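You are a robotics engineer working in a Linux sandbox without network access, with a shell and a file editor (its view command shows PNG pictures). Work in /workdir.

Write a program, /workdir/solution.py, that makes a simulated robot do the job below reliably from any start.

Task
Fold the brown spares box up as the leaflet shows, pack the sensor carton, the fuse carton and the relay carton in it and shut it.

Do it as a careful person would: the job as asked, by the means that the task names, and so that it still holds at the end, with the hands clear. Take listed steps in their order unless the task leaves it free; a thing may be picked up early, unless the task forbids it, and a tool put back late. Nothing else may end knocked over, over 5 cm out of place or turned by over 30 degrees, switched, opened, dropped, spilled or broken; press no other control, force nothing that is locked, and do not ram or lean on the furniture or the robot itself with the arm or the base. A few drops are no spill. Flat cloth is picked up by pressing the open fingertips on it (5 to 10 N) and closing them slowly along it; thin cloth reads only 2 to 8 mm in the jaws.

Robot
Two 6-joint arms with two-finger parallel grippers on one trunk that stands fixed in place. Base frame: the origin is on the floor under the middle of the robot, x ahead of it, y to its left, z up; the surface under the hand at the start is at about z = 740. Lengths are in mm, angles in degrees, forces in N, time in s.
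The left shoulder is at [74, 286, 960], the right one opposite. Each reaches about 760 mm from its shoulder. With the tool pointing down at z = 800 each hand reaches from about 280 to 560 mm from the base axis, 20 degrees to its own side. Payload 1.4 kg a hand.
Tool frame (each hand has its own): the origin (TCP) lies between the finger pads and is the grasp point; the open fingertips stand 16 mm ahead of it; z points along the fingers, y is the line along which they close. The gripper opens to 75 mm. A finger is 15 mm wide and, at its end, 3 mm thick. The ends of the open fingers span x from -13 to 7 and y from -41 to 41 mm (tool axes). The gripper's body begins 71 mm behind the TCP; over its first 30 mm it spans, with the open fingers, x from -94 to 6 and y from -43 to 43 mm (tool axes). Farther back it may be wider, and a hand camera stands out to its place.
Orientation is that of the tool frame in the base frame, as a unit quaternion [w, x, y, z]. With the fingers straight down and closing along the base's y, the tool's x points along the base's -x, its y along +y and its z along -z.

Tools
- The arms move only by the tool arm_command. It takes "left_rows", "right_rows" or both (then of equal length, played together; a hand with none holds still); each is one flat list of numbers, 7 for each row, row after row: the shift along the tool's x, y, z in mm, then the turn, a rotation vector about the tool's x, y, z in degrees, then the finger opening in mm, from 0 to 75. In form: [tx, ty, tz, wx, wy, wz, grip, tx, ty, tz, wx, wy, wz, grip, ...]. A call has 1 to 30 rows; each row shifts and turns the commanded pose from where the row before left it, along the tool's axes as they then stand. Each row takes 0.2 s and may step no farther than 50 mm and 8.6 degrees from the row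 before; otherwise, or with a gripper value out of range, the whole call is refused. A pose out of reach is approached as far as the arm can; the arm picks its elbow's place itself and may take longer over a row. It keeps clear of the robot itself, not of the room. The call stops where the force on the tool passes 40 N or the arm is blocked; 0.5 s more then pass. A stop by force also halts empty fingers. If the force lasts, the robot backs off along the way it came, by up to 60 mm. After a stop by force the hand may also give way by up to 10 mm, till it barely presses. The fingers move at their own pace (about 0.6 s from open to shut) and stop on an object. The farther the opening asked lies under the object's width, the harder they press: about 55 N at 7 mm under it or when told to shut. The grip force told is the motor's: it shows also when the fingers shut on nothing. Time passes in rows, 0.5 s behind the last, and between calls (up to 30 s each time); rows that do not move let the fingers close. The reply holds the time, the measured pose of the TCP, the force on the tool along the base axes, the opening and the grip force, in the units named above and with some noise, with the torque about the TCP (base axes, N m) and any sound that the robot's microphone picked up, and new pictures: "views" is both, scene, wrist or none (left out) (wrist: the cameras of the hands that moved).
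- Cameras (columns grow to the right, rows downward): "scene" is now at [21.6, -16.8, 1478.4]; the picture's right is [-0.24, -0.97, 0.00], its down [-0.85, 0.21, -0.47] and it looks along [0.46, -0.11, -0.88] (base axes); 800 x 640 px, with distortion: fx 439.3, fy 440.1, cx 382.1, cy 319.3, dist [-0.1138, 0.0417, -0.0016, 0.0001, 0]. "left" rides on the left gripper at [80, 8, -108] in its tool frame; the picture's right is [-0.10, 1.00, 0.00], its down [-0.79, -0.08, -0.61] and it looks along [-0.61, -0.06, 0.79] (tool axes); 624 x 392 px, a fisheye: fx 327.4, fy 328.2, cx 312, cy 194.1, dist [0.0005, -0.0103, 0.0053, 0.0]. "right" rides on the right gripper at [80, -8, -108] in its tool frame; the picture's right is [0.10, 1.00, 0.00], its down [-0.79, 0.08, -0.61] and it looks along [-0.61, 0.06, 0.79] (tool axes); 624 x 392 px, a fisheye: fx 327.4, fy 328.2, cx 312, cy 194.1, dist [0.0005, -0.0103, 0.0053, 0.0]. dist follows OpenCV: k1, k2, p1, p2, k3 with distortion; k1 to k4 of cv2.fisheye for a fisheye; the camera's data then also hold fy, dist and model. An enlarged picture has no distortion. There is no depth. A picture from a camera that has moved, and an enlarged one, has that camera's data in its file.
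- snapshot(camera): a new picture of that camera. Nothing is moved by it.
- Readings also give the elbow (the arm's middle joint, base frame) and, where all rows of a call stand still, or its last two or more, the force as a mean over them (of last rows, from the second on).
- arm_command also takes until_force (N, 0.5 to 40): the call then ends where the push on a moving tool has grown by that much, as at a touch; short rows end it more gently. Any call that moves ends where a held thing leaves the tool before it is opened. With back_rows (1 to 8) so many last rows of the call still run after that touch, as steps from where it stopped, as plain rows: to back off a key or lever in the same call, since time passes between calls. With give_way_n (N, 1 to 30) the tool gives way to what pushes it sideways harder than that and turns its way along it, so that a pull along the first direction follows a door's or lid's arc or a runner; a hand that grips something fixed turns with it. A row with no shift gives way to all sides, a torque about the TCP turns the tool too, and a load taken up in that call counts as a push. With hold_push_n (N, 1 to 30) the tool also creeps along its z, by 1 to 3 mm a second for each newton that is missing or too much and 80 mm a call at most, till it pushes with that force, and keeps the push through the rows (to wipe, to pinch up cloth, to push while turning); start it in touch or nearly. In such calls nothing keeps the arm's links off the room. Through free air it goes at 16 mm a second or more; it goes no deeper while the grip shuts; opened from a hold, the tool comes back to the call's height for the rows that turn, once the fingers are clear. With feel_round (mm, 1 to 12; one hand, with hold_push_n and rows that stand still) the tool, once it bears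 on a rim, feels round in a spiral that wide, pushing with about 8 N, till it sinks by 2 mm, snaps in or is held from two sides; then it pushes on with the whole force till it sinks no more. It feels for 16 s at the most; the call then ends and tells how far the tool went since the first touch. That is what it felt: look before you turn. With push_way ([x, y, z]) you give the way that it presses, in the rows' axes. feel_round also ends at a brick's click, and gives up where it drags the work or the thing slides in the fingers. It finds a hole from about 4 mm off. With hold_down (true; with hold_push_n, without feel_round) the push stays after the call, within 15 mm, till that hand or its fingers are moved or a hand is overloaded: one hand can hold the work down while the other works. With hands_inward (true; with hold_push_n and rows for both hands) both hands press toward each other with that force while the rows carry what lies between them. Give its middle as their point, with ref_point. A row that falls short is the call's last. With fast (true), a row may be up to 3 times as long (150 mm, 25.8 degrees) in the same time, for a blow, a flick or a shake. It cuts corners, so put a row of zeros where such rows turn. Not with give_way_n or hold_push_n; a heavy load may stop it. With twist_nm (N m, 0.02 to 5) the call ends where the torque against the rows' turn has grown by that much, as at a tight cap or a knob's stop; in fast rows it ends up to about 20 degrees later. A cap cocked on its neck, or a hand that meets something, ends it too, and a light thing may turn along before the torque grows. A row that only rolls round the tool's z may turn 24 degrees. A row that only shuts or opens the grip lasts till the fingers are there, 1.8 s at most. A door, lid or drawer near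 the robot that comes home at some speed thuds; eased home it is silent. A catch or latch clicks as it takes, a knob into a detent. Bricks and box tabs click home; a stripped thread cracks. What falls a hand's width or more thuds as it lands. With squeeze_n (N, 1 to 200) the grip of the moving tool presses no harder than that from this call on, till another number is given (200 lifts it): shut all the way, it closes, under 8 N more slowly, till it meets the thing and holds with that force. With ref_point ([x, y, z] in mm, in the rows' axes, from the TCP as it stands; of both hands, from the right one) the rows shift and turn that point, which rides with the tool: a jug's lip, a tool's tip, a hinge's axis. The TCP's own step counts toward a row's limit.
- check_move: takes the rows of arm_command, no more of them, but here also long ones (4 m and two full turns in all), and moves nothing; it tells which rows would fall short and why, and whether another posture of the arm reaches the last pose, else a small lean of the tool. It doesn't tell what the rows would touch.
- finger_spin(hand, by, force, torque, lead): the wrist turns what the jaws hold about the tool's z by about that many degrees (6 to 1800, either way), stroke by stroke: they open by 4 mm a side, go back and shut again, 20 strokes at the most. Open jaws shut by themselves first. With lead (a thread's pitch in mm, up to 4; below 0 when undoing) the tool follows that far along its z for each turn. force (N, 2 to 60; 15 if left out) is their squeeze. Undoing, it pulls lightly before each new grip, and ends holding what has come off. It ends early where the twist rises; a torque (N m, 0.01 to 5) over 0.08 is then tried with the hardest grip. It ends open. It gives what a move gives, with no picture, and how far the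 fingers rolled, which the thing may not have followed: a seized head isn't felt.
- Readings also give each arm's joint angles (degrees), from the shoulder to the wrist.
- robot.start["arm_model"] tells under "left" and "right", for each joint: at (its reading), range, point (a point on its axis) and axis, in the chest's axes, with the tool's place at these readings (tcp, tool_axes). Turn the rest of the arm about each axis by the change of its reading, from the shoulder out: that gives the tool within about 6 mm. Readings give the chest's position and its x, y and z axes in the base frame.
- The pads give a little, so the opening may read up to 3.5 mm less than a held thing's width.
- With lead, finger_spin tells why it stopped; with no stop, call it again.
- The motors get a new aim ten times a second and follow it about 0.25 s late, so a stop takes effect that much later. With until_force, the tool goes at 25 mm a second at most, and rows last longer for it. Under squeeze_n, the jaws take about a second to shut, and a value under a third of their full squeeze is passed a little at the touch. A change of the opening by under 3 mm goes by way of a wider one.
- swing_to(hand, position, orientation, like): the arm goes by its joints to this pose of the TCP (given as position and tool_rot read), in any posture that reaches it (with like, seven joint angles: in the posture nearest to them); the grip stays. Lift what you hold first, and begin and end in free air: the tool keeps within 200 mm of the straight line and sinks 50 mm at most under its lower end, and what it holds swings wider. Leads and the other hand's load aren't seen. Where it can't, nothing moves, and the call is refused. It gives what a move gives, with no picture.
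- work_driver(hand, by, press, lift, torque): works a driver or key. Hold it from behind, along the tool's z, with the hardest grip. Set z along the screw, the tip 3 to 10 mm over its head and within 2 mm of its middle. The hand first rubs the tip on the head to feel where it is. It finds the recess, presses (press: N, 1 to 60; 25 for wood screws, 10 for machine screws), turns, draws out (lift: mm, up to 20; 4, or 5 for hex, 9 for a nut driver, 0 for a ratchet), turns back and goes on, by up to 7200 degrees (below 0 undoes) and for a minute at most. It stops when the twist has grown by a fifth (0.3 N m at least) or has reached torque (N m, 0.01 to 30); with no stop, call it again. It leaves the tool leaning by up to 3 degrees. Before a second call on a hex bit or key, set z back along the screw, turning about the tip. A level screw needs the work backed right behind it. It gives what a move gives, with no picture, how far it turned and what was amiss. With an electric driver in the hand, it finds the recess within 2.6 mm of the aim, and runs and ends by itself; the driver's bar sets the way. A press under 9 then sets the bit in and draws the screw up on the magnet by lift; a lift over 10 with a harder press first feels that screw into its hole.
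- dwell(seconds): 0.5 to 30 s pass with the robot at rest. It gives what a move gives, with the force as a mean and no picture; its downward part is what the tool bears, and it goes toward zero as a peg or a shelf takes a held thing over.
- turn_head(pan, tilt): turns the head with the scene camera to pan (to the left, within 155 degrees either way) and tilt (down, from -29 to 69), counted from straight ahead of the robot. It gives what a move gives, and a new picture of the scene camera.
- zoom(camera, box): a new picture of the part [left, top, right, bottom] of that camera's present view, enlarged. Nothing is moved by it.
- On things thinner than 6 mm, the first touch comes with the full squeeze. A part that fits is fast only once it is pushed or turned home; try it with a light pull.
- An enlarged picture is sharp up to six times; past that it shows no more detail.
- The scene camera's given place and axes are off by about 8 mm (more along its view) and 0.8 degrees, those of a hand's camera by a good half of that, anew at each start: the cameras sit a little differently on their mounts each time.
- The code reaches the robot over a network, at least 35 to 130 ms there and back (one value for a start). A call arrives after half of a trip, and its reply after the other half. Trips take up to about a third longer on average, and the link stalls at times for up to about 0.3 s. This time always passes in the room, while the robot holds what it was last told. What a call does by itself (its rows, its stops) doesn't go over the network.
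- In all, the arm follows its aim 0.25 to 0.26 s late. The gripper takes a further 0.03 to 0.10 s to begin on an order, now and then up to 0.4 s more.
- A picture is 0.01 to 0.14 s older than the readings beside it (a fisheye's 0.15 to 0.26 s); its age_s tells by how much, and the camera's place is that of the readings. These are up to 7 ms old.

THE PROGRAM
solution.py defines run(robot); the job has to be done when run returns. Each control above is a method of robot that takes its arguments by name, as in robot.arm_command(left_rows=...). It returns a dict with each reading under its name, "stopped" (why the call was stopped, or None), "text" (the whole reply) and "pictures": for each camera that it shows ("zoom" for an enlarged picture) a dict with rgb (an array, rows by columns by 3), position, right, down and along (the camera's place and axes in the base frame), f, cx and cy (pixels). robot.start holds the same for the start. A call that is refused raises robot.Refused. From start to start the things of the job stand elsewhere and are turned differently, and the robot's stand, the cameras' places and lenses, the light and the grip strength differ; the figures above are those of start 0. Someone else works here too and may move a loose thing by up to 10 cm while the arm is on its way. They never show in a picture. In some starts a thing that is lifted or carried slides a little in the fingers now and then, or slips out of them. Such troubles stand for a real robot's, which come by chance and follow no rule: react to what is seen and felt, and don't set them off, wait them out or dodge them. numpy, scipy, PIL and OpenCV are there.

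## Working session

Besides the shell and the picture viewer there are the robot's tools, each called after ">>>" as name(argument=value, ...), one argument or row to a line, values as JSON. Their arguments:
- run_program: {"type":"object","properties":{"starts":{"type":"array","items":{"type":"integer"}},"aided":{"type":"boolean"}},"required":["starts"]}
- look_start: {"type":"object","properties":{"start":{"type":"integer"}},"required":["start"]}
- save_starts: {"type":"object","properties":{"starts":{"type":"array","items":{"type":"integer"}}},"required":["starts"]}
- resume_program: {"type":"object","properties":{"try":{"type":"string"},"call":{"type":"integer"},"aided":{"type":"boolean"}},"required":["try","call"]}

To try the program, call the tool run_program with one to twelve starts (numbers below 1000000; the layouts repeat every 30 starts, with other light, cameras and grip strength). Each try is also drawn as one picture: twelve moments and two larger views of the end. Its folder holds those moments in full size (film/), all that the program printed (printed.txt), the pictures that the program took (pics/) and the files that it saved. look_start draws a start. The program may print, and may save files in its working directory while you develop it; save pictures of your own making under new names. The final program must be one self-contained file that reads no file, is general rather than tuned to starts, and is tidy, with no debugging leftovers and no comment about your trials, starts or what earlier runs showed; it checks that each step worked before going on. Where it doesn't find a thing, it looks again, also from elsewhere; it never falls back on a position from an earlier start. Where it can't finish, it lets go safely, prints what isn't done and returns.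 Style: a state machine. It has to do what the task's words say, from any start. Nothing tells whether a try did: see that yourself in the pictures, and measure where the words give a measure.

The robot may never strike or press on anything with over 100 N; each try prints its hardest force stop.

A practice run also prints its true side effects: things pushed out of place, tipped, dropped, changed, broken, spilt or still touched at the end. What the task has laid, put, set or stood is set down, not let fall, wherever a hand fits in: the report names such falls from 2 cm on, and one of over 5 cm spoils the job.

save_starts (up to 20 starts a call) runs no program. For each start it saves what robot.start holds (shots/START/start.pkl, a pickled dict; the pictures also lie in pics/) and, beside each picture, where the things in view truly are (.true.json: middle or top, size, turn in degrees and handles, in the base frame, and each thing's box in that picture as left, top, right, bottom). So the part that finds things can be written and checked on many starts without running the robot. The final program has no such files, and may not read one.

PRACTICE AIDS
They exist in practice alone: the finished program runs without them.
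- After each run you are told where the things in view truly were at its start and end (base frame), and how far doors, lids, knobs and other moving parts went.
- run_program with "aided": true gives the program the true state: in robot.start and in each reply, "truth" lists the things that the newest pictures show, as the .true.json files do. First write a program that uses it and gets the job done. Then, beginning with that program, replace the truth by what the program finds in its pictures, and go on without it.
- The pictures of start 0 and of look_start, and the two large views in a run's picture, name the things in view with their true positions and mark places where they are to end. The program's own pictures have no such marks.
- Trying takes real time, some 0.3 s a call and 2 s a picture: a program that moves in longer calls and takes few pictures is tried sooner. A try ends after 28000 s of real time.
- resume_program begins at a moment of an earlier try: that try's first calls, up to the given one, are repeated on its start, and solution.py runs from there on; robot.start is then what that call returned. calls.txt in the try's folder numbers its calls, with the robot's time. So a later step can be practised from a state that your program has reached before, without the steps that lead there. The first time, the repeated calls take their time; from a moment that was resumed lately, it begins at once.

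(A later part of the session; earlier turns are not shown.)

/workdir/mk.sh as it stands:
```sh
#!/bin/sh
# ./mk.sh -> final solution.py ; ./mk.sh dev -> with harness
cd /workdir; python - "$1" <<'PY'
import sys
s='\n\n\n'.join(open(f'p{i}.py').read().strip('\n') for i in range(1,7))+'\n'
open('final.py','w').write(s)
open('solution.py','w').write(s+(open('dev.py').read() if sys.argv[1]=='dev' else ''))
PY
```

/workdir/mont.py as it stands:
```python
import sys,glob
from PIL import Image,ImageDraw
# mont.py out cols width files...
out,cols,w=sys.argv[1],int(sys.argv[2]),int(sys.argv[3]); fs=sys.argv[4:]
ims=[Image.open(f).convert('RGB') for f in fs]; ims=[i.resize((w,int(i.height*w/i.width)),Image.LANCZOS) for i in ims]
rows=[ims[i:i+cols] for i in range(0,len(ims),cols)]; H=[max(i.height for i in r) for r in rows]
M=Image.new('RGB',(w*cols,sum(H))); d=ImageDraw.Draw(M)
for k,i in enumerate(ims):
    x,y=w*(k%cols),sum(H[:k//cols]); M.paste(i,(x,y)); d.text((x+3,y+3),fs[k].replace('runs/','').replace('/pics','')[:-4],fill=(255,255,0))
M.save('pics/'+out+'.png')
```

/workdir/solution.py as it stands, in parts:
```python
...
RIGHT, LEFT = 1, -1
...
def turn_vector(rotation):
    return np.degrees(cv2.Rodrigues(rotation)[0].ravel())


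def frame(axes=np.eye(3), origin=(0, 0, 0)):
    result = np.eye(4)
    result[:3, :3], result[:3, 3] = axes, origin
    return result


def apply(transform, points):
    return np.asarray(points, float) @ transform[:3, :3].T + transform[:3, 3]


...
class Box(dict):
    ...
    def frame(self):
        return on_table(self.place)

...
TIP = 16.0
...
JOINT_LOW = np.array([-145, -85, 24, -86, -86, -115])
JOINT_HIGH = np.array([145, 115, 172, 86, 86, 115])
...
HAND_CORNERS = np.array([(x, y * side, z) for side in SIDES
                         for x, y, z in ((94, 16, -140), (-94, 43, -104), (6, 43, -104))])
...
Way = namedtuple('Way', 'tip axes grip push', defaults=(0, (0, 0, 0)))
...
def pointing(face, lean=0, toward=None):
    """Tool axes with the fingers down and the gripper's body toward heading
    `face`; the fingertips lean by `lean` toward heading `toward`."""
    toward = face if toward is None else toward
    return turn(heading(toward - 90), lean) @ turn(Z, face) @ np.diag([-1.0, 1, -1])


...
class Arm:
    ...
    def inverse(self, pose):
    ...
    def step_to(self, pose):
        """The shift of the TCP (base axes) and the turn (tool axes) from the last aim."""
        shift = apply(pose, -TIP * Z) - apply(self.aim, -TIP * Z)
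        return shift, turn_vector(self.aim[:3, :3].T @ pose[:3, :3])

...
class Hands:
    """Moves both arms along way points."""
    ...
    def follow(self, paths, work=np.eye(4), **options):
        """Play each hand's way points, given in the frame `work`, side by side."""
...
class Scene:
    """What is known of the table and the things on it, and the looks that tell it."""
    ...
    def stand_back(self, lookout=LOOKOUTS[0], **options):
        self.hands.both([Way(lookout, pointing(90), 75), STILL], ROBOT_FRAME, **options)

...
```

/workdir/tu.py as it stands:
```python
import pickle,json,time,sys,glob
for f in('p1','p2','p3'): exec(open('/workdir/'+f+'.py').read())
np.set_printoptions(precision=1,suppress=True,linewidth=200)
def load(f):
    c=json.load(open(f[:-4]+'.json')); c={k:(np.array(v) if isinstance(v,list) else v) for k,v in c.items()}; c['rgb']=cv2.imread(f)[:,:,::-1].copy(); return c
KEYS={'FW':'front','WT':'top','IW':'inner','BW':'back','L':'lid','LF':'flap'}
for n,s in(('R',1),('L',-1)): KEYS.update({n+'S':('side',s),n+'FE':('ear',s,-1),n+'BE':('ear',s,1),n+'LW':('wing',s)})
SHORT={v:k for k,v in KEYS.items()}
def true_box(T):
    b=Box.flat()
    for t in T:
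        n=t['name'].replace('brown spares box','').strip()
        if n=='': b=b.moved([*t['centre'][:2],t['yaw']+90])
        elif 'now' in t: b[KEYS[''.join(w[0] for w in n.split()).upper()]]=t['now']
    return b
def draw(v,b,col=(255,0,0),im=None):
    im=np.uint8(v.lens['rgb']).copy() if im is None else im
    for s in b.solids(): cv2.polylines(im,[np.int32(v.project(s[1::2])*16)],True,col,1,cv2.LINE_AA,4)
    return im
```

```bash
cd /workdir && ls runs/069_start54/pics | grep png | tr '\n' ' '; echo; cut -c1-210 runs/069_start54/log.txt | sed -n 1,60p
```

```text
000_left.png 000_right.png 000_scene.png 002_scene.png 003_right.png 012_scene.png 013_left.png 022_scene.png 023_right.png 029_scene.png 030_right.png 032_right.png 038_scene.png 039_right.png 041_right.png 047_scene.png 048_right.png 050_right.png 055_scene.png 056_right.png 057_right.png 063_scene.png 064_right.png 065_right.png 071_scene.png 072_right.png 073_right.png 
== SURVEY survey 0 t0 ck0
  .1 arm_ t3 r[348 240 198] e[ 3 0 -2] F[1 2 0] g75/0 l[-346 239 202] e[-1 -1 2] F[1 5 2] g75/0 s[472, 306, 752, -74, 0] f[414, -258, 750, 65, 0] r[582, -165, 753, 69, 0] box[450  46   5] tilt0
  .2 turn t4  
 cal 1 (array([-0.3, -0.7, -0.3,  2.5,  1.5, -0.6]), array([ 4.1, -3.8, -0.5])) (array([-0.3, -0.3, -0.2,  2.4,  0.5,  0.3]), array([ 7.9,  3.8, -2.3]))
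== CLEAR clear 0 t4 ck2
  .3 arm_ t9 r[301 -59 63] e[0 1 1] F[0 0 2] g75/0 
  .4 arm_ t12 r[296 -60 6] e[-1 0 9] F[ 0 -1 10] g39/48 f[409, -257, 750, 66, 0]
  .5 arm_ t13 r[295 -54 41] e[-2 5 1] F[ 2 1 -2] g39/47 f[415, -255, 784, 67, 2]
  .6 arm_ t18 r[ 393 -120 4] e[ 2 -4 6] F[ 0 -1 13] g39/47 f[353, -351, 750, 2, 0]
  .7 arm_ t22 r[ 392 -111 89] e[ 1 5 -1] F[ 1 0 -2] g50/0 
  .8 arm_ t24 r[ 373 -238 200] e[-3 -2 0] F[ 0 -1 -3] g75/0 l[-311 -182 200] e[1 2 0] F[-2 4 2] g75/0 
  .9 snap t24  
== CLEAR clear 1 t24 ck7
  .10 arm_ t29 l[-256 46 63] e[1 0 1] F[-1 0 3] g75/0 
  .11 arm_ t32 l[-255 49 2] e[3 1 5] F[-1 0 6] g44/47 s[474, 307, 752, -73, 0]
  .12 arm_ t33 l[-255 52 37] e[ 3 4 -3] F[-1 1 -2] g44/47 s[478, 307, 786, -73, 0]
  .13 arm_ t38 l[-286 -69 2] e[ 1 -3 4] F[ 2 -1 9] g44/47 s[353, 323, 753, 1, 2]
  .14 arm_ t42 l[-287 -59 89] e[ 1 7 -1] F[ 1 -1 -2] g55/0 s[353, 323, 752, 1, 0]
  .15 arm_ t44 r[ 374 -239 202] e[-3 -2 2] F[-1 0 -1] g75/0 l[-311 -185 200] e[0 0 0] F[ 1 0 -3] g72/0 
  .16 snap t44  
== CLEAR clear 2 t44 ck14
  .17 arm_ t49 r[221 115 64] e[-2 1 2] F[ 3 -9 0] g75/0 
  .18 arm_ t53 r[215 114 10] e[ 4 -2 13] F[ 2 -8 7] g37/3 r[582, -166, 761, -26, 90]
!! TROUBLE <run_path>.Trouble: the fingers missed the relay carton
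  .19 arm_ t55 r[219 128 128] e[-1 17 18] F[ 1 -3 1] g56/0 l[-313 -184 223] e[-2 1 3] F[1 3 3] g72/0 
== CLEAR ('trouble', <State.CLEAR: 'making room for the work'>) 0 t55 ck14
  .20 arm_ t59 r[ 377 -237 200] e[ 1 -1 0] F[0 3 1] g74/0 l[-314 -184 200] e[-2 1 0] F[2 1 3] g72/0 
  .21 snap t59  
== CLEAR clear 3 t59 ck19
  .22 arm_ t65 r[223 121 64] e[-3 -1 2] F[ 1 -10 0] g74/0 
  .23 arm_ t67 r[189 115 65] e[-4 0 3] F[ 1 -7 -1] g74/0 
  .24 arm_ t70 r[210 113 10] e[ 4 -2 13] F[ 1 -4 8] g36/2 r[576, -166, 761, -13, 90]
!! TROUBLE <run_path>.Trouble: the fingers missed the relay carton
  .25 arm_ t73 r[216 112 106] e[ 0 0 -4] F[ 0 3 -2] g56/0 l[-313 -186 217] e[-2 -1 -3] F[0 2 2] g72/0 
== CLEAR ('trouble', <State.CLEAR: 'making room for the work'>) 1 t73 ck19
  .26 arm_ t77 r[ 376 -238 202] e[ 0 -2 2] F[0 3 1] g75/0 l[-315 -183 200] e[-3 2 0] F[ 1 -1 2] g72/0 
  .27 snap t77  
== CLEAR clear 4 t77 ck25
  .28 arm_ t82 r[226 116 54] e[-1 -4 -8] F[-2 10 0] g75/0 
  .29 arm_ t84 r[193 107 59] e[-4 -2 -3] F[ 1 -8 0] g75/0 
  .30 arm_ t88 r[212 100 9] e[ 5 -2 12] F[ 0 -3 6] g36/3 r[568, -168, 761, 82, 90]
!! TROUBLE <run_path>.Trouble: the fingers missed the relay carton
  .31 arm_ t90 r[220 106 107] e[ 6 5 -3] F[ 1 -2 -1] g56/0 l[-315 -187 220] e[-3 -2 0] F[-1 4 2] g72/0 
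== CLEAR ('trouble', <State.CLEAR: 'making room for the work'>) 2 t90 ck25
  .32 arm_ t94 r[ 375 -238 201] e[-1 -2 1] F[1 4 1] g74/0 l[-316 -183 200] e[-4 1 0] F[1 0 2] g72/0 
  .33 snap t94  
== CLEAR clear 5 t94 ck31
  .34 arm_ t100 r[225 105 56] e[-2 -3 -6] F[-2 11 0] g74/0 
  .35 arm_ t102 r[205 99 52] e[ -1 -6 -10] F[ 0 -3 -1] g74/0 
  .36 arm_ t104 r[201 108 12] e[ 1 -2 15] F[-1 9 1] g66/0 !stopped in row 8 (right hand): the force on the tool passed its limit at 40 N (the readings are from after the stop); the commanded pose is now the mea
!! TROUBLE <run_path>.Trouble: stopped in row 8 (right hand): the force on the tool passed its limit at 40 N (the readings are from after the stop); the commanded pose is now the measured one
  .37 arm_ t107 r[210 105 110] e[2 0 0] F[-1 3 -2] g56/0 l[-315 -184 223] e[-4 1 3] F[1 3 2] g72/0 
== CLEAR ('trouble', <State.CLEAR: 'making room for the work'>) 3 t107 ck31
  .38 arm_ t111 r[ 377 -235 200] e[0 1 0] F[0 4 1] g72/0 l[-316 -183 204] e[-4 2 4] F[0 1 3] g72/0 
  .39 snap t111  
== CLEAR clear 6 t111 ck37
  .40 arm_ t116 r[225 109 62] e[-2 1 0] F[-3 9 0] g72/0 
  .41 arm_ t118 r[196 107 68] e[-3 0 6] F[-2 6 1] g72/0 
  .42 arm_ t121 r[214 100 9] e[ 1 -1 12] F[ 0 -1 7] g36/2 r[565, -166, 761, -79, 90]
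!! TROUBLE <run_path>.Trouble: the fingers missed the relay carton
```

```bash
cd /workdir && cut -c1-220 runs/069_start32/log.txt | grep -n -A40 "PLACE slide 0" | head -70
```

```text
21:== PLACE slide 0 t43 ck16
22-  .17 arm_ t49 r[ 28 -72 5] e[0 0 2] F[-2 -2 14] g0/45 l[-31 79 2] e[-2 2 -1] F[ 1 1 14] g0/44 
23-  .18 arm_ t52 r[ -73 -106 3] e[30 -9 0] F[ 8 -2 6] g0/44 l[-40 47 3] e[-20 6 0] F[-9 5 12] g0/44 !right hand out of reach, approached as far as the arm can: row 12 (row 12: the arm would meet the robot's body; short by 
24-!! TROUBLE <run_path>.Trouble: out of reach
25-  .19 arm_ t55 r[-112 -112 95] e[-27 -1 -15] F[ 1 0 -3] g20/0 l[-22 50 93] e[ 23 -4 -17] F[ 0 0 -4] g20/0 box[361 -41  70] tilt0
26-== PLACE ('trouble', <State.PLACE: 'laying the blank in front of the robot'>) 0 t55 ck16
27-  .20 arm_ t58 r[ -70 -230 89] e[-33 -5 -21] F[-6 1 0] g0/44 l[ 1 349 93] e[ 18 3 -17] F[-4 -2 0] g0/44 
28-  .21 zoom t58  
29- look True 0.97 [376. -42.  70.] [15. -1.  0.]
30-== PLACE slide 1 t58 ck19
31-  .22 arm_ t62 r[ -2 -34 4] e[-51 -24 1] F[0 0 0] g0/0 l[-28 124 5] e[20 6 2] F[ 2 0 -2] g0/45 !stopped in row 16 (right hand): the force on the tool passed its limit at 40 N (the readings are from after the stop); the c
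32-!! TROUBLE <run_path>.Trouble: stopped in row 16 (right hand): the force on the tool passed its limit at 40 N (the readings are from after the stop); the commanded pose is now the measured one
33-  .23 arm_ t64 r[ 0 -37 109] e[ 1 2 -1] F[-1 1 -2] g20/0 l[-33 125 119] e[ 7 -1 9] F[-1 0 -2] g20/0 
34-== PLACE ('trouble', <State.PLACE: 'laying the blank in front of the robot'>) 1 t64 ck19
35-  .24 arm_ t67 r[ 61 -243 112] e[-2 -4 2] F[-5 0 0] g0/43 l[-139 331 118] e[-2 3 8] F[-4 -4 0] g0/44 
36-  .25 zoom t67  
37- look True 0.97 [376. -42.  70.] [14. -0.  0.]
38-== PLACE slide 2 t67 ck23
39-  .26 arm_ t72 r[ 47 -11 4] e[-1 -1 1] F[ 0 -1 13] g0/43 l[-56 119 2] e[-8 1 -1] F[2 0 9] g0/44 
40-  .27 arm_ t74 r[ 41 -15 5] e[17 5 2] F[ 7 -1 7] g0/43 l[ -2 140 3] e[-38 0 0] F[-12 -1 8] g0/44 box[365 -41  63] tilt0
41-  .28 arm_ t76 r[ 35 -24 63] e[ 2 -3 0] F[ 0 -1 -2] g0/43 l[ 28 135 73] e[ 1 -4 10] F[ 0 0 -3] g0/44 box[363 -42  62] tilt0
42-  .29 arm_ t79 r[ 64 -222 111] e[ 3 -2 1] F[-5 0 0] g0/43 l[-123 297 114] e[-2 3 4] F[-1 -2 -1] g0/44 
43-  .30 zoom t79  
44- look True 0.97 [378. -42.  62.] [15. -0.  0.]
45-== PLACE slide 3 t79 ck28
46-  .31 arm_ t83 r[67 14 5] e[-2 -2 2] F[ 0 -1 12] g0/43 l[-76 101 3] e[-8 2 0] F[-1 1 8] g0/44 
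47-  .32 arm_ t87 r[56 5 5] e[18 7 2] F[ 3 -5 8] g0/44 l[ 22 153 4] e[-42 -2 1] F[-13 0 10] g0/44 box[371 -34  44] tilt0
48-  .33 arm_ t89 r[50 -5 60] e[ 5 0 -3] F[-1 -1 -2] g0/44 l[ 61 154 69] e[5 0 6] F[ 0 0 -2] g0/45 box[370 -35  42] tilt0
49-  .34 arm_ t91 r[ 79 -150 109] e[ 0 -3 -1] F[-4 -2 0] g0/43 l[-119 224 116] e[-4 0 6] F[ 4 2 -1] g0/44 
50-  .35 zoom t91  
51- look True 0.97 [384. -36.  42.] [14. -2.  0.]
52-== PLACE slide 4 t91 ck33
53-  .36 arm_ t95 r[73 21 5] e[-1 -1 2] F[ 1 0 15] g0/43 l[-81 76 3] e[-6 -4 0] F[-1 1 8] g0/44 
54-  .37 arm_ t98 r[61 18 6] e[16 17 3] F[6 3 7] g0/43 l[-45 135 3] e[-35 -15 0] F[-11 -4 10] g0/44 box[376 -22  32] tilt0
55-  .38 arm_ t100 r[57 6 62] e[ 4 4 -1] F[ 0 0 -2] g0/43 l[-14 145 72] e[3 0 9] F[-1 1 -3] g0/44 box[372 -23  30] tilt0
56-  .39 arm_ t102 r[ 125 -125 106] e[ 0 -4 -4] F[-1 -1 -2] g0/43 l[-187 166 118] e[-3 3 8] F[ 4 3 -1] g0/44 
57-  .40 zoom t102  
58- look True 0.97 [387. -24.  30.] [15. -0.  0.]
59-== PLACE slide 5 t102 ck38
60-  .41 arm_ t105 r[77 19 5] e[-1 0 2] F[ 0 0 13] g0/43 l[-83 57 3] e[-6 -4 0] F[0 2 9] g0/44 
61-  .42 arm_ t108 r[64 16 5] e[ 9 18 2] F[4 6 7] g0/43 l[-74 100 3] e[-29 -22 0] F[-8 -8 9] g0/44 box[383 -10  20] tilt0
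```

```bash
cd /workdir && R=runs/069_start54/pics; python mont.py a 2 700 $R/022_scene.png $R/023_right.png $R/029_scene.png $R/030_right.png; cat $R/023_right.json | head -40; ls $R | head -20
```

```text
{"position": [556.3, -258.5, 904.5], "right": [-0.9818, 0.1694, -0.0863], "down": [0.0501, 0.6684, 0.7421], "along": [0.1834, 0.7243, -0.6647], "f": 327.4, "cx": 312.0, "cy": 194.1, "fy": 328.2, "dist": [0.0005, -0.0103, 0.0053, 0.0], "model": "fisheye", "age_s": 0.226}000_left.json
000_left.png
000_right.json
000_right.png
000_scene.json
000_scene.png
002_scene.json
002_scene.png
003_right.json
003_right.png
012_scene.json
012_scene.png
013_left.json
013_left.png
022_scene.json
022_scene.png
023_right.json
023_right.png
029_scene.json
029_scene.png
```

View /workdir/pics/a.png

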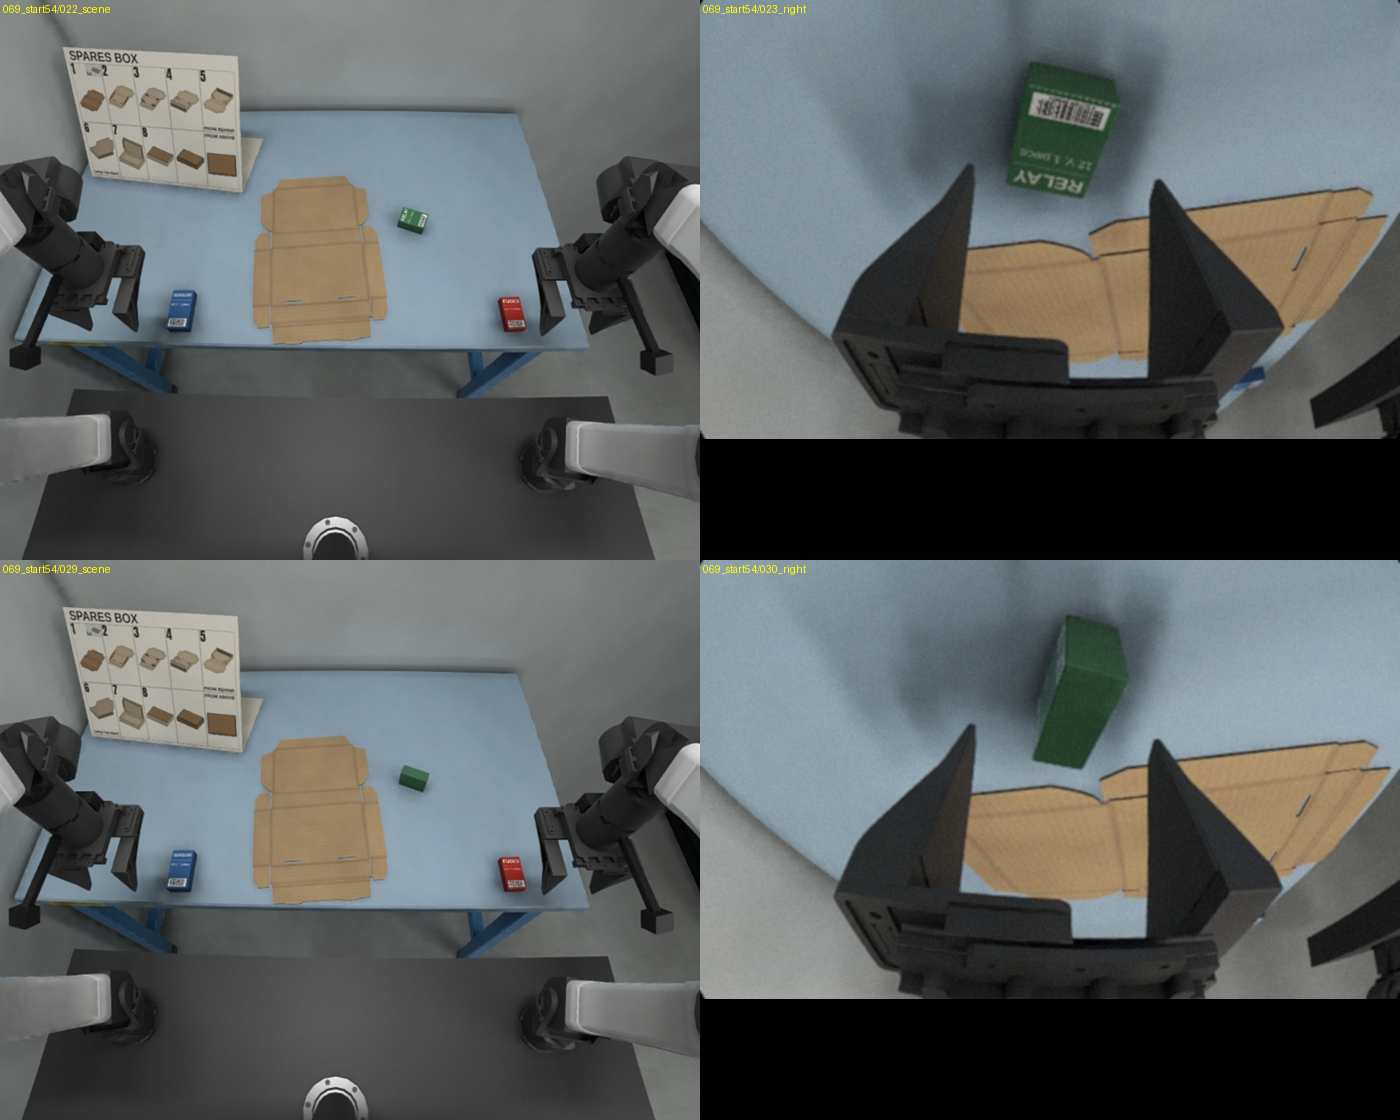

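```bash
cd /workdir; for s in 41 40 30; do echo "--- $s"; grep -A4 "PLACE slide" runs/069_start$s/log.txt | grep -v zoom | cut -c1-150 | awk 'NR%6==2||NR%6==3||NR%6==4' | head -24; done
```

```text
--- 41
  .26 arm_ t80 r[79 79 2] e[ 0 -2 -1] F[ 1 1 10] g0/41 l[-77 51 4] e[2 0 1] F[-3 2 15] g0/38 
  .27 arm_ t82 r[133 150 1] e[ 5 -8 -2] F[ 1 -6 9] g0/41 l[-9 72 6] e[-5 3 3] F[-5 -6 11] g0/38 box[404  16  -9] tilt0
  .28 arm_ t84 r[120 155 63] e[-4 4 0] F[ 1 -1 -2] g0/41 l[-13 74 63] e[0 6 0] F[ 0 -1 -1] g0/38 box[404  15  -9] tilt0
  .31 arm_ t90 r[79 27 1] e[-1 -3 -2] F[ 1 0 11] g0/41 l[-80 17 4] e[ 0 -1 1] F[ 0 1 12] g0/38 
  .32 arm_ t92 r[95 41 1] e[ -1 -11 -2] F[ 0 -7 9] g0/40 l[-61 12 6] e[-3 7 3] F[-4 5 9] g0/39 box[407   0  -5] tilt0
  .33 arm_ t93 r[87 48 64] e[-4 3 1] F[ 1 0 -2] g0/41 l[-64 17 65] e[2 7 2] F[-1 -1 -2] g0/38 
--- 40
  .33 arm_ t102 r[-65 94 1] e[-1 2 -2] F[-1 1 12] g0/41 l[62 -4 2] e[-2 1 -1] F[ 1 0 12] g0/37 
  .34 arm_ t106 r[-60 32 1] e[-3 34 -2] F[-4 10 12] g0/41 l[87 48 3] e[ -1 -21 0] F[ 2 -8 7] g0/37 box[ 467   35 -145] tilt0
  .35 arm_ t107 r[-56 2 64] e[ 4 -4 1] F[ 0 0 -2] g0/41 l[88 53 65] e[-1 -7 2] F[ 1 -1 -2] g0/37 box[ 467   38 -143] tilt0
  .38 arm_ t115 r[-38 125 1] e[ 2 1 -2] F[-1 -1 12] g0/42 l[ 40 -14 2] e[ 0 1 -1] F[ 1 0 11] g0/36 
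  .39 arm_ t118 r[-68 94 1] e[18 41 -2] F[ 3 12 11] g0/41 l[62 18 4] e[-13 -18 1] F[-2 -8 9] g0/36 box[ 458   51 -126] tilt0
  .40 arm_ t120 r[-80 55 63] e[ 4 -6 0] F[ 0 1 -2] g0/41 l[69 24 63] e[-5 -4 0] F[ 1 0 -2] g0/36 box[ 460   55 -124] tilt0
  .43 arm_ t127 r[ -4 142 2] e[ 1 0 -1] F[ 0 -1 10] g0/41 l[ 5 -16 2] e[ 0 2 -1] F[-1 -1 14] g0/37 
  .44 arm_ t130 r[-65 112 1] e[30 36 -2] F[ 7 11 11] g0/41 l[40 12 4] e[-18 -14 1] F[-6 -5 3] g0/37 box[ 448   61 -104] tilt0
  .45 arm_ t132 r[-90 78 64] e[ 1 -5 1] F[ 1 0 -1] g0/41 l[49 16 64] e[-7 -3 1] F[ 0 -1 -2] g0/37 box[ 449   64 -102] tilt0
  .48 arm_ t140 r[ 20 141 1] e[ 2 0 -2] F[-1 1 11] g0/41 l[-17 -14 2] e[ 1 1 -1] F[-1 0 11] g0/36 
  .49 arm_ t143 r[-31 137 1] e[41 19 -2] F[11 8 11] g0/40 l[18 -3 4] e[-23 -5 1] F[-7 -4 7] g0/37 box[440  66 -88] tilt0
  .50 arm_ t145 r[-68 117 64] e[-2 -6 1] F[ 1 1 -2] g0/41 l[27 -4 65] e[-7 0 2] F[ 0 -1 -3] g0/37 box[440  67 -85] tilt0
  .53 arm_ t152 r[ 35 134 1] e[ 1 1 -2] F[-2 0 10] g0/41 l[-33 -10 2] e[ 1 1 -1] F[-2 0 14] g0/37 
  .54 arm_ t154 r[ -1 142 1] e[42 5 -2] F[13 3 12] g0/41 l[-1 -8 4] e[-24 2 1] F[-9 0 6] g0/36 box[432  65 -74] tilt0
  .55 arm_ t156 r[-39 133 64] e[-4 -6 1] F[ 1 0 -2] g0/41 l[ 8 -11 64] e[-7 2 1] F[ 1 -1 -2] g0/37 box[434  67 -72] tilt0
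  .58 arm_ t164 r[ 47 121 2] e[ 2 0 -1] F[-1 1 11] g0/41 l[-44 -9 2] e[ 2 1 -1] F[-2 0 12] g0/36 
  .59 arm_ t166 r[ 23 137 1] e[37 -4 -2] F[13 -1 12] g0/41 l[-13 -11 3] e[-22 8 0] F[-9 1 7] g0/36 box[425  60 -62] tilt0
  .60 arm_ t168 r[ -9 135 64] e[-4 -6 1] F[ 0 0 -2] g0/41 l[ -4 -17 64] e[-4 2 1] F[ 0 0 -3] g0/36 box[427  61 -61] tilt0
  .63 arm_ t175 r[69 87 2] e[ 0 -1 -1] F[ 0 1 11] g0/41 l[-67 7 2] e[ 2 1 -1] F[-3 0 13] g0/37 
  .64 arm_ t178 r[ 30 135 1] e[35 -7 -2] F[13 -1 11] g0/41 l[ 0 -8 4] e[-19 10 1] F[-8 1 5] g0/36 box[412  33 -33] tilt0
  .65 arm_ t180 r[ -2 138 64] e[-5 -2 1] F[ 0 0 -2] g0/40 l[ 7 -16 65] e[-3 3 2] F[ 0 0 -3] g0/37 box[412  33 -32] tilt0
  .68 arm_ t187 r[77 44 1] e[ 1 -2 -2] F[ 1 1 11] g0/41 l[-75 2 1] e[ 2 0 -2] F[ 0 -2 12] g0/37 
  .69 arm_ t189 r[80 80 1] e[ 15 -15 -2] F[ 7 -7 10] g0/40 l[-39 -18 3] e[-10 19 0] F[-6 6 7] g0/37 box[412  12 -17] tilt0
  .70 arm_ t191 r[62 90 63] e[-6 3 0] F[ 2 0 -2] g0/41 l[-38 -27 63] e[-1 6 0] F[ 0 -1 -2] g0/37 box[411  12 -16] tilt0
--- 30
  .33 arm_ t79 r[70 -7 5] e[ 0 -2 2] F[ 1 0 12] g0/43 l[-69 -83 4] e[0 2 1] F[ 2 -7 13] g0/39 
  .34 arm_ t84 r[ 75 -139 5] e[ 3 27 2] F[ 5 5 12] g0/42 l[ 50 -293 1] e[-30 32 -2] F[-5 3 8] g0/39 !left hand out of reach, approached as far as the 
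!! TROUBLE <run_path>.Trouble: out of reach
  .41 arm_ t100 r[ 85 -23 3] e[ 6 -29 0] F[ 4 2 30] g0/42 l[-90 -76 -2] e[-11 -55 -5] F[-2 1 29] g0/42 
  .42 arm_ t102 r[ 79 -27 4] e[ 30 -17 1] F[12 3 27] g0/43 l[-90 -90 -1] e[-7 2 -4] F[-3 8 15] g0/42 box[407 -18 -16] tilt0
  .43 arm_ t104 r[ 61 -24 41] e[ 4 -18 -22] F[ 1 0 -2] g0/42 l[ -97 -117 38] e[-14 -34 -25] F[ 0 1 -3] g0/42 box[403 -11 -14] tilt0
  .46 arm_ t110 r[ 81 -13 3] e[ 2 -29 0] F[ 4 -1 29] g0/43 l[-93 -60 -2] e[-13 -56 -5] F[-1 0 28] g0/41 
  .47 arm_ t112 r[ 78 -15 4] e[ 21 -21 1] F[13 1 26] g0/43 l[-88 -64 -2] e[-3 -7 -5] F[-1 8 15] g0/41 
  .48 arm_ t113 r[65 -6 39] e[ 0 -15 -24] F[ 1 0 -2] g0/42 l[-95 -81 40] e[-11 -33 -23] F[ 0 1 -2] g0/42 box[401  -7 -13] tilt0
  .51 arm_ t119 r[78 -9 7] e[ -2 -27 4] F[ 0 1 -1] g0/0 l[-92 -53 2] e[-12 -53 -1] F[0 1 4] g0/42 !stopped in row 12 (right hand): the force on the to
!! TROUBLE <run_path>.Trouble: stopped in row 12 (right hand): the force on the tool passed its limit at 40 N (the readings are from after the stop); 
  .52 arm_ t121 r[ 82 -10 108] e[-3 2 -2] F[-1 -1 -2] g20/0 l[-92 -48 109] e[ 3 7 -1] F[ 0 0 -2] g20/0 
  .55 arm_ t127 r[80 16 5] e[ 1 -2 2] F[-1 -1 15] g0/43 l[-78 -3 1] e[ 1 -3 -2] F[-1 -3 12] g0/42 
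  .56 arm_ t129 r[67 9 6] e[ 6 -2 3] F[ 8 -2 12] g0/42 l[-83 -32 2] e[ 0 16 -1] F[-1 6 7] g0/41 box[390   5  -7] tilt0
  .57 arm_ t131 r[65 17 63] e[-3 4 0] F[ 0 0 -3] g0/42 l[-85 -30 63] e[-2 8 0] F[ 0 0 -2] g0/42 
```

```bash
cd /workdir && grep -h "out of reach" runs/069_start*/log.txt | cut -c1-520 | head -8; grep -h -r "out of reach" runs/*/printed.txt | cut -c1-700 | sort -u | head -8; sed -n 34,36p runs/069_start30/calls.txt | cut -c1-600
```

```text
  .34 arm_ t84 r[ 75 -139 5] e[ 3 27 2] F[ 5 5 12] g0/42 l[ 50 -293 1] e[-30 32 -2] F[-5 3 8] g0/39 !left hand out of reach, approached as far as the arm can: row 20 (row 20: the arm would meet the robot's body; short by 5.0 mm and 0.0 degrees) box[417 -27 -20] tilt0
!! TROUBLE <run_path>.Trouble: out of reach
  .18 arm_ t52 r[ -73 -106 3] e[30 -9 0] F[ 8 -2 6] g0/44 l[-40 47 3] e[-20 6 0] F[-9 5 12] g0/44 !right hand out of reach, approached as far as the arm can: row 12 (row 12: the arm would meet the robot's body; short by 7.0 mm and 1.0 degrees) box[360 -42  72] tilt0
!! TROUBLE <run_path>.Trouble: out of reach
  .3 arm_ t10 l[ -86 -327 94] e[-9 -4 32] F[-1 0 2] g75/0 !left hand out of reach, approached as far as the arm can: row 11 (row 11: the arm would meet the robot's body; short by 10.0 mm and 3.0 degrees) 
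!! TROUBLE <run_path>.Trouble: out of reach
  .7 arm_ t18 l[-100 -341 100] e[-27 -18 38] F[0 0 2] g75/0 !left hand out of reach, approached as far as the arm can: row 11 (row 11: the arm would meet the robot's body; short by 13.0 mm and 3.0 degrees) 
!! TROUBLE <run_path>.Trouble: out of reach
   ! left hand out of reach, approached as far as the arm can: row 1 (row 1: the arm would meet the robot's body; short by 23.0 mm and 2.0 degrees)
   ! left hand out of reach, approached as far as the arm can: row 1 (row 1: the arm would meet the robot's body; short by 26.0 mm and 2.0 degrees)
   ! left hand out of reach, approached as far as the arm can: row 1 (row 1: the arm would meet the robot's body; short by 27.0 mm and 2.0 degrees)
   ! left hand out of reach, approached as far as the arm can: row 16 (row 16: the arm would meet the robot's body; short by 4.0 mm and 1.0 degrees)
   ! left hand out of reach, approached as far as the arm can: row 16 (row 16: the arm would meet the robot's body; short by 6.0 mm and 2.0 degrees)
   ! left hand out of reach, approached as far as the arm can: row 17 (row 17: the arm would meet the robot's body; short by 12.0 mm and 4.0 degrees)
   ! left hand out of reach, approached as far as the arm can: row 18 (row 18: joint 4 at its end (1 is at the shoulder); short by 7.0 mm and 3.0 degrees)
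   ! left hand out of reach, approached as far as the arm can: row 3 (row 3: joint 4 at its end (1 is at the shoulder); short by 33.0 mm and 4.0 degrees)
34 84.1 s arm_command
35 86.5 s arm_command
36 90.1 s arm_command
```

```bash
cd /workdir && cut -c1-330 runs/069_start44/log.txt | head -24; cat dry2.py | head -80
```

```text
== SURVEY survey 0 t0 ck0
  .1 arm_ t4 r[346 242 201] e[1 2 1] F[0 3 2] g75/0 l[-345 238 199] e[ 0 -2 -1] F[ 3 -3 -4] g75/0 s[210, 111, 752, 67, 0] f[212, -181, 750, -63, 0] r[322, -339, 753, 40, 0] box[ 446 -124  -31] tilt0
  .2 turn t5  
 cal 1 (array([-0.3, -0.9, -0.4,  0.8,  1.3,  1. ]), array([ 3.6, -0. , -5.5])) (array([-0.5, -0.4, -0.1,  2.1,  1.7,  0.3]), array([ 8.4,  0. , -4.8]))
== CLEAR clear 0 t5 ck2
  .3 arm_ t10 l[ -86 -327 94] e[-9 -4 32] F[-1 0 2] g75/0 !left hand out of reach, approached as far as the arm can: row 11 (row 11: the arm would meet the robot's body; short by 10.0 mm and 3.0 degrees) 
!! TROUBLE <run_path>.Trouble: out of reach
  .4 arm_ t11 r[296 -59 222] e[2 0 2] F[-3 3 2] g75/0 l[ -97 -329 128] e[ 1 -1 -4] F[ 2 0 -2] g75/0 
== CLEAR ('trouble', <State.CLEAR: 'making room for the work'>) 0 t11 ck2
  .5 arm_ t14 r[298 -59 199] e[ 0 2 -1] F[0 1 3] g75/0 l[-290 -420 195] e[ 4 -3 -5] F[ 0 1 -3] g75/0 
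  .6 snap t14  
== CLEAR clear 1 t14 ck4
  .7 arm_ t18 l[-100 -341 100] e[-27 -18 38] F[0 0 2] g75/0 !left hand out of reach, approached as far as the arm can: row 11 (row 11: the arm would meet the robot's body; short by 13.0 mm and 3.0 degrees) 
!! TROUBLE <run_path>.Trouble: out of reach
  .8 arm_ t20 r[299 -61 221] e[1 2 1] F[-1 3 3] g75/0 l[-111 -341 136] e[ 2 0 -2] F[ 2 -2 -2] g75/0 
== CLEAR ('trouble', <State.CLEAR: 'making room for the work'>) 1 t20 ck4
  .9 arm_ t23 r[299 -59 199] e[ 1 3 -1] F[0 1 2] g75/0 l[-288 -423 195] e[ 6 -5 -5] F[ 1 0 -4] g75/0 
  .10 snap t23  
== CLEAR clear 2 t23 ck8
  .11 arm_ t27 l[ -93 -336 98] e[-19 -12 36] F[-1 0 2] g75/0 !left hand out of reach, approached as far as the arm can: row 11 (row 11: the arm would meet the robot's body; short by 5.0 mm and 1.0 degrees) 
!! TROUBLE <run_path>.Trouble: out of reach
  .12 arm_ t29 r[299 -62 221] e[2 0 1] F[-1 3 1] g75/0 l[-105 -335 133] e[ 1 1 -3] F[ 1 0 -3] g75/0 
== CLEAR ('trouble', <State.CLEAR: 'making room for the work'>) 2 t29 ck8
  .13 arm_ t32 r[298 -59 199] e[ 1 3 -1] F[1 1 2] g75/0 l[-288 -422 195] e[ 6 -4 -5] F[ 2 0 -4] g75/0 
import sys,pickle,json,time
from scipy.spatial import cKDTree
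from scipy.spatial.transform import Rotation as Rot
exec(open('tu.py').read()); exec(open('final.py').read())
src=open('dry.py').read(); exec(src[src.index('def cloud'):src.index('def links')])
JOINT_STIFFNESS=JOINT_STIFFNESS*1000; JOINT_FRICTION=JOINT_FRICTION*0
def links(a,P):
    q=a.inverse(P); A=turn(Z,q[0]); e=a.shoulder+A@[20,0,0]; A=A@turn(Y,q[1]); e=e+A@[0,0,264]; A=A@turn(Y,q[2]-90); w=e+A@[245,0,60]; A=A@turn(Y,q[3]); k=w+A@[74,0,0]
    return np.vstack([c+r*_u for c,r in ((k,42),(k+A@[0,0,40],42),(w,50),((w+k)/2,45),(w*.8+e*.2,42),(w*.6+e*.4,42))])
LEAN={}
_nj=Arm.aim_for
def aim(s,way):
    r=_nj(s,way); l=np.linalg.norm(turn_vector(way.axes.T@s.forward(s.joints+s.joint_error)[0][:3,:3])); LEAN[s.name]=max(LEAN.get(s.name,0),round(l)); return r
Arm.aim_for=aim
class Fake:
    class Refused(Exception): pass
    def __init__(s,n): s.start=pickle.load(open(f'shots/{n}/start.pkl','rb')); s.st=dict(s.start,stopped=None,text='',left_gripper_force=30,right_gripper_force=30,heard='click')
    def arm_command(s,left_rows=None,right_rows=None,**k):
        rows={h:np.reshape(r,(-1,7)) for h,r in(('left',left_rows),('right',right_rows)) if r}; dm=zm=xm=om=1e9; ym=0; room=job.scene.room() if job.scene.obstacles is not None else None
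        for i in range(len(next(iter(rows.values())))):
            C={}
            for a in job.hands.arms.values():
                h=a.name; p=np.array(s.st[h+'_position']); R=a.reading(s.st)[:3,:3]
                if h in rows:
                    r=rows[h][i]; assert np.linalg.norm(r[:3])<50 and np.linalg.norm(r[3:6])<8.6; p=p+R@r[:3]; R=R@turn(r[3:6]); s.st[h+'_position']=list(p); x,y,z,w=Rot.from_matrix(R).as_quat(); s.st[h+'_tool_rot']=[w,x,y,z]; s.st[h+'_grip_width']=round(r[6],1)
                if i%2: continue
                c=cloud(s.st[h+'_grip_width']); C[h]=c@R.T+p; zm=min(zm,C[h][c[:,2]<-30,2].min()-740); lo=C[h][C[h][:,2]<930]; xm=min(xm,lo[:,0].min() if len(lo) else 1e9)
                C[h]=np.vstack([C[h],links(a,a.reading(s.st))]); ym=max(ym,C[h][:,1].max())
                if room is not None and h=='left': om=min(om,least(room,C[h]))
            if C: dm=min(dm,cKDTree(C['left']).query(C['right'])[0].min())
            s.st['t']=round(s.st['t']+.2,1)
        s.st['t']=round(s.st['t']+.6,1); f=[x.function for x in __import__('inspect').stack()[3:7] if x.function not in('play','both')][0]
        o=[f'{n} {v:.0f}' for n,v,l in(('hands',dm,25),('table',zm,8),('xmin',xm,178),('-ymax',-ym,-520)) if v<l]+[f'lean {k} {v}' for k,v in LEAN.items() if v>LMAX]; LEAN.clear()
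        if o: print(f'   t{s.st["t"]:.0f}',f,*o)
        return dict(s.st)
    def dwell(s,seconds): s.st['t']+=seconds; return dict(s.st)
    def __getattr__(s,n): return lambda **k:dict(s.st)
def look(s,hinges=None,expected=None):
    s.box=expected or s.box; s.stand_by(s.box)
    for k in hinges or {}:
        if k[0]=='wing': s.box[k]=95 if job.tries['flatten',k[1]] else 66
        if k[0]=='ear' and job.tries[k]: s.box[k]=92
Scene.look=look; Scene.is_tilted=lambda s,side:True
def cal(s,r):
    for a in s.hands.arms.values(): a.joint_error,a.base_error=ARM_SAG[:6],ARM_SAG[6:]
    return 2
Scene.calibrate=cal; Scene.find_cartons=lambda s,n,first=None:s.cartons.update({k:TRUE[k] for k in n})
class HV: find_carton=staticmethod(lambda n,r:TRUE[n])
Scene.hand_view=lambda s,side:HV; Scene.is_packed=lambda s,n:job.tries['pack',n] and abs(TRUE[n][1])<150
_mc=move_carton; _pn=pull_nearer
def move_carton(h,s,n,g,z):
    o=TRUE[n]; _mc(h,s,n,g,z)
    if o is TRUE[n]: TRUE[n]=np.array(g,float)
    if z<50 or FULL: print(f' {n[0]}{o.astype(int)}>{TRUE[n][:2].astype(int)}',end='')
def pull_nearer(h,s,n,side):
    _pn(h,s,n,side); d=np.array([400,-330*side])-TRUE[n][:2]; TRUE[n]=TRUE[n]+[*(d/np.linalg.norm(d)*115),0]; print(' PULL',end='')
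_sb=View.search_box; View.search_box=lambda s,b:b if b['x'] else _sb(s,b)
FULL=sys.argv[1]=='full'; LMAX=int(sys.argv[2])
for n in sys.argv[3:]:
    T={t['name']:t for c in('scene','left','right') for t in json.load(open(f'shots/{n}/pics/000_{c}.true.json'))['things']}
    TRUE={k:np.array([*T[k+' carton']['centre'][:2],wrap(T[k+' carton']['yaw']+90,180)]) for k in CARTONS}
    f=Fake(n); job=Job(f); print('\n#',n,end='')
    try:
        while job.state not in (State.DONE,)+(State.CALIBRATE,)*(not FULL):
            s=job.state; job.step()
            if s is State.SURVEY: job.scene.obstacles&=PLAN[...,0]>800; job.scene.folding_spot[1]=job.scene.wing_spot[1]=0
            if FULL and s!=job.state: print(job.state.name,f.st['t'],end='; ')
    except GiveUp: print('GIVEUP')
    print(' t',f.st['t'],end='')
```

```bash
cd /workdir && grep -n "swing_to\|check_move" lib?.py e*.py | cut -c1-220 | head
./mk.sh; cat >> solution.py <<'E'


def run(robot):
    import pickle,re
    hands=Hands(robot); sc=Scene(robot,hands); sc.stand_back()
    arm=hands.arms[RIGHT]; hands.follow({RIGHT:[Way((380,-200,900),pointing(90),75)]})
    rng=np.random.default_rng(0); out=[]
    while len(out)<260:
        axes=pointing(rng.uniform(-40,220),rng.uniform(0,40),rng.uniform(0,360)); y=rng.uniform(-380,30); z=740+rng.choice([5,5,30,65,100,150]); g=float(rng.choice([0,75]))
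        def ok(x):
            q=arm.inverse(frame(axes,(x,y,z))); return (q>JOINT_LOW).all() and (q<JOINT_HIGH).all()
        x0=235-(HAND_CORNERS@axes.T)[:,0].min()
        if not (ok(x0) and ok(x0-70)): continue
        sh,rot=arm.step_to(frame(axes,(x0,y,z)))
        rows=[[*arm.aim[:3,:3].T@sh,*rot,g]]+[[*axes.T@(-4*X),0,0,0,g]]*29
        r=robot.check_move(right_rows=np.ravel(rows).tolist()); out.append((axes,x0,y,z,g,r['text']))
        if len(out)<4: print(r['text'][:400],list(r))
    pickle.dump(out,open('probe.pkl','wb'))
    p=apply(arm.aim,-TIP*Z); v=np.radians(turn_vector(arm.aim[:3,:3])); a=np.linalg.norm(v)
    print(hands.reply['right_position'],p,hands.reply['t'])
    r=robot.swing_to(hand='right',position=(p+[0,0,10]).tolist(),orientation=[np.cos(a/2),*(np.sin(a/2)*v/a)])
    print(r['text'])
E
```

```text
(no output)
```

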